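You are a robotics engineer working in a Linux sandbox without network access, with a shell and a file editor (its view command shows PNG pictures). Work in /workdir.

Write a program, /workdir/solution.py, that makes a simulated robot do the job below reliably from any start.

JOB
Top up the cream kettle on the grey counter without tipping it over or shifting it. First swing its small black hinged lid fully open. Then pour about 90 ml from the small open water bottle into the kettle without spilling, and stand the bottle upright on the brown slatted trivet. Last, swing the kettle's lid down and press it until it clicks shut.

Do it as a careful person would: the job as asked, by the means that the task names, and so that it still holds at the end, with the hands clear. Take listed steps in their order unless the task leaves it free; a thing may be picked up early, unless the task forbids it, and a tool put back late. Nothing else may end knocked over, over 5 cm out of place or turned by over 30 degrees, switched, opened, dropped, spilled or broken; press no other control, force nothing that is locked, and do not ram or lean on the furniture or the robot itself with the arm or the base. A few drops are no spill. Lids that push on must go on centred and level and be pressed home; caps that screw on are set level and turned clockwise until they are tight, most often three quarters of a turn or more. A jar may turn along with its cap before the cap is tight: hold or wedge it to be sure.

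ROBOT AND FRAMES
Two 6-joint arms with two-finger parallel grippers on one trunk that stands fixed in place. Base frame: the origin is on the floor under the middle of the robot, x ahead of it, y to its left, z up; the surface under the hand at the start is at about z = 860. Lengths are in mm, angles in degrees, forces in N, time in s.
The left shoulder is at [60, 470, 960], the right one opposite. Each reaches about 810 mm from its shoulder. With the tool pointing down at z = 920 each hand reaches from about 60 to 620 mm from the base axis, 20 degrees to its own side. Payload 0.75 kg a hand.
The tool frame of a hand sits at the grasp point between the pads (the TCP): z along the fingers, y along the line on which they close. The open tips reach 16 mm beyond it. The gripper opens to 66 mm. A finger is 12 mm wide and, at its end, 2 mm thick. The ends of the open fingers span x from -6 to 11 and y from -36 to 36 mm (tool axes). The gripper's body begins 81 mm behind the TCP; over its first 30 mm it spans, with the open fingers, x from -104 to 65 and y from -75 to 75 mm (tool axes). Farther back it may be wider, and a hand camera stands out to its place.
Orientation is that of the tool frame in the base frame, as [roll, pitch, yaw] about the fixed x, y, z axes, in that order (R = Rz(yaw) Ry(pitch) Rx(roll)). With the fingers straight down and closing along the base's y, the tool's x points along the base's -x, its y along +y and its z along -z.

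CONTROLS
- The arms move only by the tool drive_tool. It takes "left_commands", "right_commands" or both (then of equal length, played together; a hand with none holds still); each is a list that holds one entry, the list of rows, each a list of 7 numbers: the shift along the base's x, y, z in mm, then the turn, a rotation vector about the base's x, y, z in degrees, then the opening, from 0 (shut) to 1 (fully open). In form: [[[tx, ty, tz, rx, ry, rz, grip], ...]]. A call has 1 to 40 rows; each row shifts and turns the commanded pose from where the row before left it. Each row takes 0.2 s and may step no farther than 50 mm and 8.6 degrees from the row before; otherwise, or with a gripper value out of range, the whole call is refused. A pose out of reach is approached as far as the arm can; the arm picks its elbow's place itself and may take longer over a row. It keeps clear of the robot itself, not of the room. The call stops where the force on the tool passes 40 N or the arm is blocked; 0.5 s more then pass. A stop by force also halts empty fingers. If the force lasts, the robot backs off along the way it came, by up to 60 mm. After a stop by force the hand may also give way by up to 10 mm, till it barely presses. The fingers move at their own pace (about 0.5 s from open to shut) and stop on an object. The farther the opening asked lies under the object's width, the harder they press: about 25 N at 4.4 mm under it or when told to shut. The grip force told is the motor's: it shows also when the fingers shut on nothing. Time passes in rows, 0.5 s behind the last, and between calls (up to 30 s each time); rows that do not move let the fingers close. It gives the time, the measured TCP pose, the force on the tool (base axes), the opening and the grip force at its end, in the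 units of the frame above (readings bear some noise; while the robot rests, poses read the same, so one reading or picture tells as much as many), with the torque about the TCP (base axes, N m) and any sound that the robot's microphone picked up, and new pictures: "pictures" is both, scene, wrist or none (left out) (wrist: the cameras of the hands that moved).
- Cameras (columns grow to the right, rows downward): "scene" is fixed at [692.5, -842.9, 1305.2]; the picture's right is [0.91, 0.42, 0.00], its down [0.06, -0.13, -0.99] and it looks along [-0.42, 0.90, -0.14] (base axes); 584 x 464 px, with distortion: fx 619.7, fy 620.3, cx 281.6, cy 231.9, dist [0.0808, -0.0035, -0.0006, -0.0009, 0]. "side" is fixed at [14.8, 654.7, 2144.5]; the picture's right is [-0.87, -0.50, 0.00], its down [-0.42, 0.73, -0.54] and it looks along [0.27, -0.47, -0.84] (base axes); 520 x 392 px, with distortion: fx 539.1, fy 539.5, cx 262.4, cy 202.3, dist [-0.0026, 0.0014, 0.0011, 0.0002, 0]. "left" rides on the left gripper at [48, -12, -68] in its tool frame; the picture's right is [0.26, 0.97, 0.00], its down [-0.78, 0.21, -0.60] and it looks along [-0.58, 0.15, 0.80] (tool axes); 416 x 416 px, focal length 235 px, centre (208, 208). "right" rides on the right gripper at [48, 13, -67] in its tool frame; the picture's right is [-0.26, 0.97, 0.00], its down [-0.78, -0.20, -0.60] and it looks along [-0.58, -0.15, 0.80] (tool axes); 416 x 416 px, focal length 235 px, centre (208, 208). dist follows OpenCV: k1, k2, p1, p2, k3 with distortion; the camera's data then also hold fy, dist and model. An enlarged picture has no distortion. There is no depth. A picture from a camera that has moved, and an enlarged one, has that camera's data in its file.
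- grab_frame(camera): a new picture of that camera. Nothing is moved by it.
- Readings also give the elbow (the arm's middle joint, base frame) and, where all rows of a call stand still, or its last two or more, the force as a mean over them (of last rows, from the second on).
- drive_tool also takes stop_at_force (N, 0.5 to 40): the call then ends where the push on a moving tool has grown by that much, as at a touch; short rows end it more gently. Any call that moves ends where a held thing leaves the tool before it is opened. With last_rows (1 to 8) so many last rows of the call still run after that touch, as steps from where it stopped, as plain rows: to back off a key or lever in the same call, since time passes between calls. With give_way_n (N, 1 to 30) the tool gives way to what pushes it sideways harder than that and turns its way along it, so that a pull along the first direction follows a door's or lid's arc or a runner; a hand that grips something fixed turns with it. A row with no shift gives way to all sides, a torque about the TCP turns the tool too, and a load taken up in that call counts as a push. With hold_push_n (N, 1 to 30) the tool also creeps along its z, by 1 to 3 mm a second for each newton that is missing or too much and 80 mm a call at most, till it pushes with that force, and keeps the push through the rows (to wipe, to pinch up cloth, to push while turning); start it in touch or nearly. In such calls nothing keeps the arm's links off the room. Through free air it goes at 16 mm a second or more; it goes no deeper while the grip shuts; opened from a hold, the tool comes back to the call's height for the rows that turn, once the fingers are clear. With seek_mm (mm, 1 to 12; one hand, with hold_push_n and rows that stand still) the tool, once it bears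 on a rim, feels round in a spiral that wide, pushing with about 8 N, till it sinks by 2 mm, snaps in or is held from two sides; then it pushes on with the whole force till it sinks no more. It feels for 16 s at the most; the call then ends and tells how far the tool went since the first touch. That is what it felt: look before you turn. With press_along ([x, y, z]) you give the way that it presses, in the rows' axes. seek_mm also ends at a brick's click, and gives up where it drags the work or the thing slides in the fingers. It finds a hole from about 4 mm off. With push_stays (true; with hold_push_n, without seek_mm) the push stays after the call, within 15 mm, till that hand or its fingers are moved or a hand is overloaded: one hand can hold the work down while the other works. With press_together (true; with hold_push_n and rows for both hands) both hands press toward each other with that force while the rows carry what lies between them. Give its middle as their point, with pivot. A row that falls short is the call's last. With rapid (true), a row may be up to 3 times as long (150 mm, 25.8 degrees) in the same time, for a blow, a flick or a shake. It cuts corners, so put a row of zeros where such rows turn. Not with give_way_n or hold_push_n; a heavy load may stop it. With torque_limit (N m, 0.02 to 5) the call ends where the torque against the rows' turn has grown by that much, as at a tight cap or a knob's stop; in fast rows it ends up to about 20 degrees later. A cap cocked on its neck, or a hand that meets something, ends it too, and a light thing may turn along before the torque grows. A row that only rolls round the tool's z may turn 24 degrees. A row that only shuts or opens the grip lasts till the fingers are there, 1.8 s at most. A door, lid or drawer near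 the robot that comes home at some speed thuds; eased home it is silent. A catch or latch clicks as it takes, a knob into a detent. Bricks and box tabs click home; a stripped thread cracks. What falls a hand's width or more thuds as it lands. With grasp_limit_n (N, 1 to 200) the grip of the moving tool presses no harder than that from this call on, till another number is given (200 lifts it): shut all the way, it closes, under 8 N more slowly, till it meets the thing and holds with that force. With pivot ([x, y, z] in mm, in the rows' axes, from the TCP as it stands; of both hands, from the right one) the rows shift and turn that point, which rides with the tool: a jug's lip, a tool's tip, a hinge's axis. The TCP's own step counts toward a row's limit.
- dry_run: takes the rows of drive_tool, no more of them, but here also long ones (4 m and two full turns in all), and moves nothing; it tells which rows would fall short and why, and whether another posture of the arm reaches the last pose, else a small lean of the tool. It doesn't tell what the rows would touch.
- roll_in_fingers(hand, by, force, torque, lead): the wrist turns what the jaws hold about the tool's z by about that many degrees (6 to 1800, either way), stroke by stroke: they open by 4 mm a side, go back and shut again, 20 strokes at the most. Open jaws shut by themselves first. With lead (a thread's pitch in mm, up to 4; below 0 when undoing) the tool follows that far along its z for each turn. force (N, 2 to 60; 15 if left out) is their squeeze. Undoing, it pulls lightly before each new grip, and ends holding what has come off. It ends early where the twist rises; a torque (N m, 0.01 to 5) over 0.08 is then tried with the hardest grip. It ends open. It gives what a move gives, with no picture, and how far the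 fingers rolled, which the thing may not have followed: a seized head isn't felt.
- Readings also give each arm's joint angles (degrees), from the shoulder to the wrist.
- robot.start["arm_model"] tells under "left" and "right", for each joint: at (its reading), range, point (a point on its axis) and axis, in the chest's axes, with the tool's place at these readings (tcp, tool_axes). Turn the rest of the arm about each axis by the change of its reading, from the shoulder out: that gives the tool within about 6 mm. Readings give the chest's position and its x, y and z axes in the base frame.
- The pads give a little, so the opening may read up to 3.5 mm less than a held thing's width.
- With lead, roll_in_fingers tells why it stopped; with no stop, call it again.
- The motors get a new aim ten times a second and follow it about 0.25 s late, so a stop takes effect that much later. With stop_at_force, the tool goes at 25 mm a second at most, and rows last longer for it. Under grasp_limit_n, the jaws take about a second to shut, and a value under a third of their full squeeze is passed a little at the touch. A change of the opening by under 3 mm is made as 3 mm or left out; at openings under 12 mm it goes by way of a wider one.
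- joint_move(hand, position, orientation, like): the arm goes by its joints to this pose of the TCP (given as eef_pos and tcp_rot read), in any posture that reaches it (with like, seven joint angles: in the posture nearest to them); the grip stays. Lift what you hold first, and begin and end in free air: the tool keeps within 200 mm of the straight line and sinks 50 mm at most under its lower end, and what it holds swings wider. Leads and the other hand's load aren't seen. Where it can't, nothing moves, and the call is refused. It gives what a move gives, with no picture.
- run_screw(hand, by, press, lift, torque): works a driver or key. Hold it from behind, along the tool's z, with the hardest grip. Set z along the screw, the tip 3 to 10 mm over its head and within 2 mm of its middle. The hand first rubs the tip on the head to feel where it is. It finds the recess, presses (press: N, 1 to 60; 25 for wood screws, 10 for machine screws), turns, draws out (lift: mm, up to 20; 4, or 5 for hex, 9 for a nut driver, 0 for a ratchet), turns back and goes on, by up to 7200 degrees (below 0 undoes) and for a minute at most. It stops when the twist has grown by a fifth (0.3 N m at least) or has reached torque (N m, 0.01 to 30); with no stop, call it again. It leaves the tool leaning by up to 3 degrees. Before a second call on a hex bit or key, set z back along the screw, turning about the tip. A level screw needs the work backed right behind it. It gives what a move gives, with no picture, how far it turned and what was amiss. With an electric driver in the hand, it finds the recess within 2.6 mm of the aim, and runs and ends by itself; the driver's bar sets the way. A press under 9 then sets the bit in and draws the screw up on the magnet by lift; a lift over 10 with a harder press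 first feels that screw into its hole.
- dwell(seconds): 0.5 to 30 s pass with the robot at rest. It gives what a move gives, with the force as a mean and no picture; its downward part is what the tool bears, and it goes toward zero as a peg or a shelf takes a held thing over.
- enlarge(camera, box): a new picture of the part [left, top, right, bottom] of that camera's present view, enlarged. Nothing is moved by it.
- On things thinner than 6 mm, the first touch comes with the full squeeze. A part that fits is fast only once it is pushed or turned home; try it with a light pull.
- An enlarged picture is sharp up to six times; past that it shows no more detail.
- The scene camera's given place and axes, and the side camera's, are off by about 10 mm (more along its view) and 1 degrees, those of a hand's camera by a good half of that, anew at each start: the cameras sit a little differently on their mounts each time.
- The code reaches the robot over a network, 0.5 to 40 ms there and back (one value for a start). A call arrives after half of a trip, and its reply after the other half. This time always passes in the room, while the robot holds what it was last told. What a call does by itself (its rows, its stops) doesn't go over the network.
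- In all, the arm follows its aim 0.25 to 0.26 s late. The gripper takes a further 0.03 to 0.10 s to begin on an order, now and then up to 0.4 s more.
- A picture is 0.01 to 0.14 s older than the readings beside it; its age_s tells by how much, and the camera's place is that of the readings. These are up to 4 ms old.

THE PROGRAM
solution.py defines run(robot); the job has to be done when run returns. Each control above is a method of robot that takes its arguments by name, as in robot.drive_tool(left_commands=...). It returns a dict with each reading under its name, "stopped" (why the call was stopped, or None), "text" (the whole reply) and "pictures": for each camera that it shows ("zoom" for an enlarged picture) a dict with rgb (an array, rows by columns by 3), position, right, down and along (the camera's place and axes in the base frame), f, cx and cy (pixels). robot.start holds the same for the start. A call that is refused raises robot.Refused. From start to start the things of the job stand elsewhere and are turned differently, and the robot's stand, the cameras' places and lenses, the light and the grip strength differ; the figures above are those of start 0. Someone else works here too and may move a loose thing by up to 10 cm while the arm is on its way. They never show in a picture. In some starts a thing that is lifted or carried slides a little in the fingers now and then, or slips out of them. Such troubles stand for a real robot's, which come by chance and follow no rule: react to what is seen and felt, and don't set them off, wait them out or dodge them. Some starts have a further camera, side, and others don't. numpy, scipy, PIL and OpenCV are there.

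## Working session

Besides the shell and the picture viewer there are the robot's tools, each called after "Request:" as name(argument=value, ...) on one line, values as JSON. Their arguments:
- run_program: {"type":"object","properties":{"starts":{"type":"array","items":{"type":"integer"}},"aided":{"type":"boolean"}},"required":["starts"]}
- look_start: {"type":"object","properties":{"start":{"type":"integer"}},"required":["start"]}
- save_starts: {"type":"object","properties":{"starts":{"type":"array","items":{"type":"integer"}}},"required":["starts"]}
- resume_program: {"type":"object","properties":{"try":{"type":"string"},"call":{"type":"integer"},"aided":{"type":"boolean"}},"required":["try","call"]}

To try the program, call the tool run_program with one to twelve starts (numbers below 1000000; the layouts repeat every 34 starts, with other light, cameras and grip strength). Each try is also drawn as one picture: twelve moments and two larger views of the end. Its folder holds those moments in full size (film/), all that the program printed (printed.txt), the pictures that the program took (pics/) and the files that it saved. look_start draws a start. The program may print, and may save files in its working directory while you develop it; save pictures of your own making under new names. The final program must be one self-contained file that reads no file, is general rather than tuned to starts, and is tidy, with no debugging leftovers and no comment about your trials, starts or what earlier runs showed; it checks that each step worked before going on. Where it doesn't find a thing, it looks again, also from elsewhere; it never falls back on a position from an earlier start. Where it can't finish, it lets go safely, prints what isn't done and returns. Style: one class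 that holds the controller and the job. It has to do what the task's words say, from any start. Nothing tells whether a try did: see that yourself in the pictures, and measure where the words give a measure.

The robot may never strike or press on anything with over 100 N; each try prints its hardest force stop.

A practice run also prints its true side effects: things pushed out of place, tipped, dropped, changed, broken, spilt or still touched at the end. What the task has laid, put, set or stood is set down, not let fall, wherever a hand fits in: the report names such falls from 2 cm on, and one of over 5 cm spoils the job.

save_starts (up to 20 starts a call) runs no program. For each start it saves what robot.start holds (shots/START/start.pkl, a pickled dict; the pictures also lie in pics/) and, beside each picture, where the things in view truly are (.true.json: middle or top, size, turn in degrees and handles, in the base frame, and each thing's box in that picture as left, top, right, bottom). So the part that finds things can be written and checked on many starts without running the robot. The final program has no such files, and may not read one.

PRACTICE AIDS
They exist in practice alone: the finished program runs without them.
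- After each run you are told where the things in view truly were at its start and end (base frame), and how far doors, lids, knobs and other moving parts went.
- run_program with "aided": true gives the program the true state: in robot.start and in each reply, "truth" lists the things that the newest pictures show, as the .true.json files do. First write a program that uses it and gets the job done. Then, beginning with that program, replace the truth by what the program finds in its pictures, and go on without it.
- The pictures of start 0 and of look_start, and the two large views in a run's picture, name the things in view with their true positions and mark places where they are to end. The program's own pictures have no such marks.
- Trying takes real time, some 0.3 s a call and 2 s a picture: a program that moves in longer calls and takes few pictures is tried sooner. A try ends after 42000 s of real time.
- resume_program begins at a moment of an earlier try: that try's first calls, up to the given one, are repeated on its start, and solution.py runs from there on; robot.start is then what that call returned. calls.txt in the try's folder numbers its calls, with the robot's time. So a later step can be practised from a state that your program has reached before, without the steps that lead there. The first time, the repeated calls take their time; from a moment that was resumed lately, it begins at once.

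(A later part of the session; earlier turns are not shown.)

Request:
run_program(starts=[86,409,410,412,415,417], aided=true)

```text
start 86: the program ran to its end; ended at 452 s after 331 calls; force stops 0; side effects: none; picture: runs/040_start86/film.png
truly, at the start (base frame, mm): kettle lid middle [562.0, -55.0, 1059.0], turned to -0.0 degrees (shut 0.0, open 82.0); small water bottle middle [421.0, 60.0, 964.0], turned 141.0 degrees; kettle middle [563.0, -27.0, 958.0], turned 90.0 degrees; metal trivet middle [405.0, 265.0, 864.0], turned -33.0 degrees; paper cup middle [410.0, 550.0, 890.0], turned 0.0 degrees; plastic beaker middle [550.0, 685.0, 1145.0], turned 5.0 degrees; tall water bottle middle [550.0, 685.0, 1006.0], turned -10.0 degrees; washing machine start button middle [309.0, 467.0, 760.0], slid to -0.0 (shut 0.0, open 2.0); washing machine power button middle [309.0, 572.0, 760.0], slid to -0.0 (shut 0.0, open 2.0); coffee cup middle [576.0, -610.0, 888.0], turned -110.0 degrees; left hot plate heat dial middle [653.0, -435.0, 903.0], turned to 210.0 degrees (shut 210.0, open 0.0); coffee pot middle [539.0, -772.0, 918.0], turned -110.0 degrees
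truly, at the end (base frame, mm): kettle lid middle [557.0, -57.0, 1059.0], turned to -0.0 degrees (shut 0.0, open 82.0); small water bottle middle [397.0, 262.0, 972.0], turned 163.0 degrees; kettle middle [559.0, -29.0, 958.0], turned 87.0 degrees; metal trivet middle [405.0, 265.0, 864.0], turned -33.0 degrees; paper cup middle [410.0, 550.0, 890.0], turned 0.0 degrees; plastic beaker middle [550.0, 685.0, 1145.0], turned 5.0 degrees; tall water bottle middle [550.0, 685.0, 1006.0], turned -10.0 degrees; coffee cup middle [576.0, -610.0, 888.0], turned -110.0 degrees; left hot plate heat dial middle [653.0, -435.0, 903.0], turned to 210.0 degrees (shut 210.0, open 0.0)
truly, parts that move: kettle lid turns from 0 (shut) to 82 (open) degrees: -0 at the start, -0 to 82 on the way, -0 at the end; washing machine start button slides from 0 (shut) to 2 (open) mm: -0 at the start, -0 to -0 on the way, -0 at the end; washing machine power button slides from 0 (shut) to 2 (open) mm: -0 at the start, -0 to -0 on the way, -0 at the end; left hot plate heat dial turns from 210 (shut) to 0 (open) degrees: 210 at the start, 210 to 210 on the way, 210 at the end; kettle switch turns from 0 (shut) to 14 (open) degrees: -0 at the start, -0 to -0 on the way, 0 at the end; near wall cupboard door turns from 0 (shut) to 100 (open) degrees: 0 at the start, 0 to 0 on the way, 0 at the end; right hot plate heat dial turns from 210 (shut) to 0 (open) degrees: 210 at the start, 210 to 210 on the way, 210 at the end; washing machine program dial turns from 0 (shut) to 315 (open) degrees: -0 at the start, -0 to -0 on the way, -0 at the end
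Done: about 86 ml poured, bottle on the trivet, lid shut.

start 409: the program ran to its end; ended at 427 s after 313 calls; force stops 0; side effects: none; picture: runs/040_start409/film.png
truly, at the start (base frame, mm): kettle lid middle [514.0, -155.0, 1059.0], turned to -0.0 degrees (shut 0.0, open 82.0); small water bottle middle [512.0, 84.0, 964.0], turned 2.0 degrees; kettle middle [490.0, -168.0, 958.0], turned -151.0 degrees; metal trivet middle [333.0, 167.0, 864.0], turned -56.0 degrees; bottle cap middle [550.0, 585.0, 1159.0], turned -10.0 degrees; plastic beaker middle [550.0, 585.0, 1145.0], turned 5.0 degrees; paper cup middle [410.0, 450.0, 890.0], turned 0.0 degrees; tall water bottle middle [550.0, 585.0, 1006.0], turned -10.0 degrees; bottle cap middle [585.0, 700.0, 1174.0], turned -40.0 degrees; washing machine power button middle [309.0, 472.0, 760.0], slid to -0.0 (shut 0.0, open 2.0); grey-capped bottle middle [585.0, 700.0, 1014.0], turned -40.0 degrees; washing machine start button middle [309.0, 367.0, 760.0], slid to -0.0 (shut 0.0, open 2.0); washing machine program dial middle [301.0, 627.0, 776.0], turned to -0.0 degrees (shut 0.0, open 315.0); left hot plate heat dial middle [653.0, -535.0, 903.0], turned to 210.0 degrees (shut 210.0, open 0.0)
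truly, at the end (base frame, mm): kettle lid middle [514.0, -155.0, 1059.0], turned to -0.0 degrees (shut 0.0, open 82.0); small water bottle middle [327.0, 172.0, 972.0], turned 34.0 degrees; kettle middle [490.0, -168.0, 958.0], turned -150.0 degrees; metal trivet middle [333.0, 167.0, 864.0], turned -56.0 degrees; bottle cap middle [550.0, 585.0, 1159.0], turned -10.0 degrees; plastic beaker middle [550.0, 585.0, 1145.0], turned 5.0 degrees; paper cup middle [410.0, 450.0, 890.0], turned 0.0 degrees; tall water bottle middle [550.0, 585.0, 1006.0], turned -10.0 degrees; bottle cap middle [585.0, 700.0, 1174.0], turned -40.0 degrees; grey-capped bottle middle [585.0, 700.0, 1014.0], turned -40.0 degrees; washing machine start button middle [309.0, 367.0, 760.0], slid to -0.0 (shut 0.0, open 2.0); left hot plate heat dial middle [653.0, -535.0, 903.0], turned to 210.0 degrees (shut 210.0, open 0.0)
truly, parts that move: kettle lid turns from 0 (shut) to 82 (open) degrees: -0 at the start, -0 to 82 on the way, -0 at the end; washing machine power button slides from 0 (shut) to 2 (open) mm: -0 at the start, -0 to -0 on the way, -0 at the end; washing machine start button slides from 0 (shut) to 2 (open) mm: -0 at the start, -0 to -0 on the way, -0 at the end; washing machine program dial turns from 0 (shut) to 315 (open) degrees: -0 at the start, -0 to -0 on the way, -0 at the end; left hot plate heat dial turns from 210 (shut) to 0 (open) degrees: 210 at the start, 210 to 210 on the way, 210 at the end; kettle switch turns from 0 (shut) to 14 (open) degrees: -0 at the start, -0 to -0 on the way, 0 at the end; near wall cupboard door turns from 0 (shut) to 100 (open) degrees: 0 at the start, 0 to 0 on the way, 0 at the end; right hot plate heat dial turns from 210 (shut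) to 0 (open) degrees: 210 at the start, 210 to 210 on the way, 210 at the end
Done: about 88 ml poured, bottle on the trivet, lid shut.

start 410: the program ran to its end; ended at 490 s after 363 calls; force stops 0; side effects: none; picture: runs/040_start410/film.png
truly, at the start (base frame, mm): kettle lid middle [600.0, -307.0, 1059.0], turned to -0.0 degrees (shut 0.0, open 82.0); small water bottle middle [660.0, 134.0, 964.0], turned 28.0 degrees; kettle middle [594.0, -279.0, 958.0], turned 103.0 degrees; metal trivet middle [388.0, 228.0, 864.0], turned 143.0 degrees; paper cup middle [460.0, 500.0, 890.0], turned 0.0 degrees; bottle cap middle [600.0, 635.0, 1159.0], turned -10.0 degrees; plastic beaker middle [600.0, 635.0, 1145.0], turned 5.0 degrees; tall water bottle middle [600.0, 635.0, 1006.0], turned -10.0 degrees; washing machine power button middle [359.0, 522.0, 760.0], slid to -0.0 (shut 0.0, open 2.0); washing machine start button middle [359.0, 417.0, 760.0], slid to -0.0 (shut 0.0, open 2.0); bottle cap middle [635.0, 750.0, 1174.0], turned -40.0 degrees; washing machine program dial middle [351.0, 677.0, 776.0], turned to -0.0 degrees (shut 0.0, open 315.0)
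truly, at the end (base frame, mm): kettle lid middle [600.0, -307.0, 1059.0], turned to -0.0 degrees (shut 0.0, open 82.0); small water bottle middle [393.0, 217.0, 972.0], turned 34.0 degrees; kettle middle [594.0, -280.0, 958.0], turned 102.0 degrees; metal trivet middle [388.0, 228.0, 864.0], turned 143.0 degrees; paper cup middle [460.0, 500.0, 890.0], turned 0.0 degrees; bottle cap middle [600.0, 635.0, 1159.0], turned -10.0 degrees; plastic beaker middle [600.0, 635.0, 1145.0], turned 5.0 degrees; tall water bottle middle [600.0, 635.0, 1006.0], turned -10.0 degrees; washing machine start button middle [359.0, 417.0, 760.0], slid to -0.0 (shut 0.0, open 2.0); bottle cap middle [635.0, 750.0, 1174.0], turned -40.0 degrees; washing machine program dial middle [351.0, 677.0, 776.0], turned to -0.0 degrees (shut 0.0, open 315.0)
truly, parts that move: kettle lid turns from 0 (shut) to 82 (open) degrees: -0 at the start, -0 to 82 on the way, -0 at the end; washing machine power button slides from 0 (shut) to 2 (open) mm: -0 at the start, -0 to -0 on the way, -0 at the end; washing machine start button slides from 0 (shut) to 2 (open) mm: -0 at the start, -0 to -0 on the way, -0 at the end; washing machine program dial turns from 0 (shut) to 315 (open) degrees: -0 at the start, -0 to -0 on the way, -0 at the end; left hot plate heat dial turns from 210 (shut) to 0 (open) degrees: 210 at the start, 210 to 210 on the way, 210 at the end; kettle switch turns from 0 (shut) to 14 (open) degrees: -0 at the start, -0 to -0 on the way, 0 at the end; right hot plate heat dial turns from 210 (shut) to 0 (open) degrees: 210 at the start, 210 to 210 on the way, 210 at the end; counter top drawer slides from 0 (shut) to 384 (open) mm: 0 at the start, 0 to 0 on the way, 0 at the end
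Done: about 89 ml poured, bottle on the trivet, lid shut.

start 412: the program ran to its end; ended at 402 s after 291 calls; force stops 0; side effects: none; picture: runs/040_start412/film.png
truly, at the start (base frame, mm): kettle lid middle [540.0, -237.0, 1059.0], turned to -0.0 degrees (shut 0.0, open 82.0); small water bottle middle [602.0, 7.0, 964.0], turned 88.0 degrees; kettle middle [515.0, -224.0, 958.0], turned 154.0 degrees; metal trivet middle [444.0, 15.0, 864.0], turned 165.0 degrees; bottle cap middle [550.0, 585.0, 1159.0], turned -10.0 degrees; plastic beaker middle [550.0, 585.0, 1145.0], turned 5.0 degrees; paper cup middle [410.0, 450.0, 890.0], turned 0.0 degrees; tall water bottle middle [550.0, 585.0, 1006.0], turned -10.0 degrees; bottle cap middle [585.0, 700.0, 1174.0], turned -40.0 degrees; washing machine power button middle [309.0, 472.0, 760.0], slid to -0.0 (shut 0.0, open 2.0); grey-capped bottle middle [585.0, 700.0, 1014.0], turned -40.0 degrees; washing machine start button middle [309.0, 367.0, 760.0], slid to -0.0 (shut 0.0, open 2.0); washing machine program dial middle [301.0, 627.0, 776.0], turned to -0.0 degrees (shut 0.0, open 315.0); left hot plate heat dial middle [653.0, -535.0, 903.0], turned to 210.0 degrees (shut 210.0, open 0.0)
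truly, at the end (base frame, mm): kettle lid middle [541.0, -242.0, 1059.0], turned to -0.0 degrees (shut 0.0, open 82.0); small water bottle middle [440.0, 29.0, 972.0], turned 114.0 degrees; kettle middle [517.0, -228.0, 958.0], turned 152.0 degrees; metal trivet middle [444.0, 15.0, 864.0], turned 165.0 degrees; bottle cap middle [550.0, 585.0, 1159.0], turned -10.0 degrees; plastic beaker middle [550.0, 585.0, 1145.0], turned 5.0 degrees; paper cup middle [410.0, 450.0, 890.0], turned 0.0 degrees; tall water bottle middle [550.0, 585.0, 1006.0], turned -10.0 degrees; bottle cap middle [585.0, 700.0, 1174.0], turned -40.0 degrees; washing machine power button middle [309.0, 472.0, 760.0], slid to -0.0 (shut 0.0, open 2.0); grey-capped bottle middle [585.0, 700.0, 1014.0], turned -40.0 degrees; washing machine start button middle [309.0, 367.0, 760.0], slid to -0.0 (shut 0.0, open 2.0); washing machine program dial middle [301.0, 627.0, 776.0], turned to -0.0 degrees (shut 0.0, open 315.0); left hot plate heat dial middle [653.0, -535.0, 903.0], turned to 210.0 degrees (shut 210.0, open 0.0)
truly, parts that move: kettle lid turns from 0 (shut) to 82 (open) degrees: -0 at the start, -0 to 82 on the way, -0 at the end; washing machine power button slides from 0 (shut) to 2 (open) mm: -0 at the start, -0 to -0 on the way, -0 at the end; washing machine start button slides from 0 (shut) to 2 (open) mm: -0 at the start, -0 to -0 on the way, -0 at the end; washing machine program dial turns from 0 (shut) to 315 (open) degrees: -0 at the start, -0 to -0 on the way, -0 at the end; left hot plate heat dial turns from 210 (shut) to 0 (open) degrees: 210 at the start, 210 to 210 on the way, 210 at the end; kettle switch turns from 0 (shut) to 14 (open) degrees: -0 at the start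, -0 to -0 on the way, 0 at the end; near wall cupboard door turns from 0 (shut) to 100 (open) degrees: 0 at the start, 0 to 0 on the way, 0 at the end; washing machine soap drawer slides from 0 (shut) to 200 (open) mm: 0 at the start, 0 to 0 on the way, 0 at the end
Done: about 86 ml poured, bottle on the trivet, lid shut.

start 415: the program ran to its end; ended at 398 s after 292 calls; force stops 0; side effects: none; picture: runs/040_start415/film.png
truly, at the start (base frame, mm): kettle lid middle [361.0, -162.0, 1059.0], turned to -0.0 degrees (shut 0.0, open 82.0); small water bottle middle [569.0, 112.0, 964.0], turned 92.0 degrees; kettle middle [359.0, -134.0, 958.0], turned 96.0 degrees; metal trivet middle [353.0, 87.0, 864.0], turned -9.0 degrees; bottle cap middle [500.0, 635.0, 1159.0], turned -10.0 degrees; plastic beaker middle [500.0, 635.0, 1145.0], turned 5.0 degrees; paper cup middle [360.0, 500.0, 890.0], turned 0.0 degrees; tall water bottle middle [500.0, 635.0, 1006.0], turned -10.0 degrees; left hot plate heat dial middle [603.0, -485.0, 903.0], turned to 210.0 degrees (shut 210.0, open 0.0); coffee cup middle [526.0, -660.0, 888.0], turned -110.0 degrees; washing machine power button middle [259.0, 522.0, 760.0], slid to -0.0 (shut 0.0, open 2.0); grey-capped bottle middle [535.0, 750.0, 1014.0], turned -40.0 degrees; washing machine program dial middle [251.0, 677.0, 776.0], turned to -0.0 degrees (shut 0.0, open 315.0); bottle cap middle [510.0, 860.0, 1134.0], turned -30.0 degrees
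truly, at the end (base frame, mm): kettle lid middle [361.0, -163.0, 1059.0], turned to -0.0 degrees (shut 0.0, open 82.0); small water bottle middle [356.0, 94.0, 972.0], turned 78.0 degrees; kettle middle [359.0, -135.0, 958.0], turned 95.0 degrees; metal trivet middle [353.0, 87.0, 864.0], turned -9.0 degrees; bottle cap middle [500.0, 635.0, 1159.0], turned -10.0 degrees; plastic beaker middle [500.0, 635.0, 1145.0], turned 5.0 degrees; paper cup middle [360.0, 500.0, 890.0], turned 0.0 degrees; tall water bottle middle [500.0, 635.0, 1006.0], turned -10.0 degrees; left hot plate heat dial middle [603.0, -485.0, 903.0], turned to 210.0 degrees (shut 210.0, open 0.0); grey-capped bottle middle [535.0, 750.0, 1014.0], turned -40.0 degrees; coffee cup middle [526.0, -660.0, 888.0], turned -110.0 degrees; washing machine power button middle [259.0, 522.0, 760.0], slid to -0.0 (shut 0.0, open 2.0); washing machine program dial middle [251.0, 677.0, 776.0], turned to -0.0 degrees (shut 0.0, open 315.0); bottle cap middle [510.0, 860.0, 1134.0], turned -30.0 degrees; bottle cap middle [550.0, 230.0, 867.0], turned 0.0 degrees
truly, parts that move: kettle lid turns from 0 (shut) to 82 (open) degrees: -0 at the start, -0 to 82 on the way, -0 at the end; left hot plate heat dial turns from 210 (shut) to 0 (open) degrees: 210 at the start, 210 to 210 on the way, 210 at the end; washing machine power button slides from 0 (shut) to 2 (open) mm: -0 at the start, -0 to -0 on the way, -0 at the end; washing machine program dial turns from 0 (shut) to 315 (open) degrees: -0 at the start, -0 to -0 on the way, -0 at the end; kettle switch turns from 0 (shut) to 14 (open) degrees: -0 at the start, -0 to -0 on the way, 0 at the end; near wall cupboard door turns from 0 (shut) to 100 (open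) degrees: 0 at the start, 0 to 0 on the way, 0 at the end
Done: about 95 ml poured, bottle on the trivet, lid shut.

start 417: the program ran to its end; ended at 483 s after 354 calls; force stops 0; side effects: none; picture: runs/040_start417/film.png
truly, at the start (base frame, mm): kettle lid middle [451.0, -226.0, 1059.0], turned to -0.0 degrees (shut 0.0, open 82.0); small water bottle middle [531.0, -2.0, 964.0], turned 94.0 degrees; kettle middle [464.0, -251.0, 958.0], turned -62.0 degrees; metal trivet middle [384.0, 282.0, 864.0], turned 31.0 degrees; paper cup middle [410.0, 500.0, 890.0], turned 0.0 degrees; bottle cap middle [550.0, 635.0, 1159.0], turned -10.0 degrees; plastic beaker middle [550.0, 635.0, 1145.0], turned 5.0 degrees; kettle switch middle [389.0, -317.0, 882.0], turned to -0.0 degrees (shut 0.0, open 14.0); tall water bottle middle [550.0, 635.0, 1006.0], turned -10.0 degrees; washing machine power button middle [309.0, 522.0, 760.0], slid to -0.0 (shut 0.0, open 2.0); washing machine start button middle [309.0, 417.0, 760.0], slid to -0.0 (shut 0.0, open 2.0); coffee cup middle [576.0, -660.0, 888.0], turned -110.0 degrees; washing machine program dial middle [301.0, 677.0, 776.0], turned to -0.0 degrees (shut 0.0, open 315.0); grey-capped bottle middle [585.0, 750.0, 1014.0], turned -40.0 degrees; left hot plate heat dial middle [653.0, -485.0, 903.0], turned to 210.0 degrees (shut 210.0, open 0.0)
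truly, at the end (base frame, mm): kettle lid middle [445.0, -224.0, 1059.0], turned to -0.0 degrees (shut 0.0, open 82.0); small water bottle middle [390.0, 268.0, 972.0], turned 88.0 degrees; kettle middle [460.0, -247.0, 958.0], turned -57.0 degrees; metal trivet middle [384.0, 282.0, 864.0], turned 32.0 degrees; paper cup middle [410.0, 500.0, 890.0], turned 0.0 degrees; bottle cap middle [550.0, 635.0, 1159.0], turned -10.0 degrees; plastic beaker middle [550.0, 635.0, 1145.0], turned 5.0 degrees; kettle switch middle [392.0, -321.0, 882.0], turned to 0.0 degrees (shut 0.0, open 14.0); tall water bottle middle [550.0, 635.0, 1006.0], turned -10.0 degrees; washing machine start button middle [309.0, 417.0, 760.0], slid to -0.0 (shut 0.0, open 2.0); grey-capped bottle middle [585.0, 750.0, 1014.0], turned -40.0 degrees; coffee cup middle [576.0, -660.0, 888.0], turned -110.0 degrees; washing machine program dial middle [301.0, 677.0, 776.0], turned to -0.0 degrees (shut 0.0, open 315.0); left hot plate heat dial middle [653.0, -485.0, 903.0], turned to 210.0 degrees (shut 210.0, open 0.0)
truly, parts that move: kettle lid turns from 0 (shut) to 82 (open) degrees: -0 at the start, -0 to 82 on the way, -0 at the end; kettle switch turns from 0 (shut) to 14 (open) degrees: -0 at the start, -0 to -0 on the way, 0 at the end; washing machine power button slides from 0 (shut) to 2 (open) mm: -0 at the start, -0 to -0 on the way, -0 at the end; washing machine start button slides from 0 (shut) to 2 (open) mm: -0 at the start, -0 to -0 on the way, -0 at the end; washing machine program dial turns from 0 (shut) to 315 (open) degrees: -0 at the start, -0 to -0 on the way, -0 at the end; left hot plate heat dial turns from 210 (shut) to 0 (open) degrees: 210 at the start, 210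 to 210 on the way, 210 at the end; near wall cupboard door turns from 0 (shut) to 100 (open) degrees: 0 at the start, 0 to 0 on the way, 0 at the end; pale wall cupboard door turns from 0 (shut) to 100 (open) degrees: 0 at the start, 0 to 0 on the way, 0 at the end
Done: about 90 ml poured, bottle on the trivet, lid shut.
```

```bash
cd /workdir && ls && ls dev src && cat dev/sum.sh && dev/sum.sh 040
```

```text
dev
pics
runs
shots
solution.py
src
start0
dev:
build.sh
dbg.py
e1.py
e2.py
e3.py
e4.py
f1.py
f2.py
f3.py
f4.py
f5.py
f6.py
hook2d.py
kin.py
ksim.py
mont.py
off.py
peek.py
rect.py
solution_031.py
src_031
src_037
src_038
sum.sh
trk.py
x1.py
x10.py
x11.py
x12.py
x13.py
x14.py
x2.py
x3.py
x4.py
x5.py
x6.py
x7.py
x8.py
x9.py

src:
10_head.py
20_shapes.py
30_ctl.py
40_see.py
45_find.py
50_lid.py
60_bottle.py
70_job.py
#!/bin/bash
# short digest of a run's dev logs
for d in /workdir/runs/$1_start*; do f=$d/dev.txt
echo "== ${d##*_} lids $(grep -c 'measure_lid' $f) legs $(grep -c plan_leg $f) helpings $(grep -c pour_helping $f) $(grep POURED $f | cut -d']' -f2- | cut -c9-) $(grep measure_lid $f | tail -1 | cut -d' ' -f5-)"
grep "STOP\|NONE\|FAILED\|WITHDRAW\|SLID\|stand_down\|Traceback" $f | cut -c1-130
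grep MOVED $f | tail -n +2 | cut -c1-130; done
== start409 lids 3 legs 1 helpings 3 POURED 87.95 [327.0, 172.0, 972.0] [333.0, 167.0, 864.0] -0.75 TRUE lid -0.0 kshift [-0.2  0.4  1. ] tilt 0
== start410 lids 3 legs 3 helpings 2 POURED 88.55 [393.0, 217.0, 972.0] [388.0, 228.0, 864.0] -0.25 TRUE lid -0.0 kshift [-0.5 -1.1 -1. ] tilt 0
[221 300 36m] look_at FAILED
[249 340 51m] look_at FAILED
== start412 lids 3 legs 1 helpings 2 POURED 86.24 [440.0, 29.0, 972.0] [444.0, 15.0, 864.0] -0.50 TRUE lid -0.0 kshift [ 1.5 -4.9 -2. ] tilt 0
[188 264 36m] look_at FAILED
[217 306 50m] look_at FAILED
== start415 lids 3 legs 1 helpings 2 POURED 94.87 [356.0, 94.0, 972.0] [353.0, 87.0, 864.0] -1.50 TRUE lid -0.0 kshift [-0.5 -1.  -1. ] tilt 0
== start417 lids 3 legs 2 helpings 3 POURED 90.10 [390.0, 268.0, 972.0] [384.0, 282.0, 864.0] -1.00 TRUE lid -0.0 kshift [-6.1  2.7  5. ] tilt 0
== start86 lids 3 legs 1 helpings 3 POURED 86.24 [397.0, 262.0, 972.0] [405.0, 265.0, 864.0] -1.00 TRUE lid -0.0 kshift [-5.5 -2.  -3. ] tilt 0
[98 126 5m] sight FAILED
[272 377 55m] check_hold SLID to 100.00 true-est [-1.6 -0.9  0.1] tilt 1/0
```

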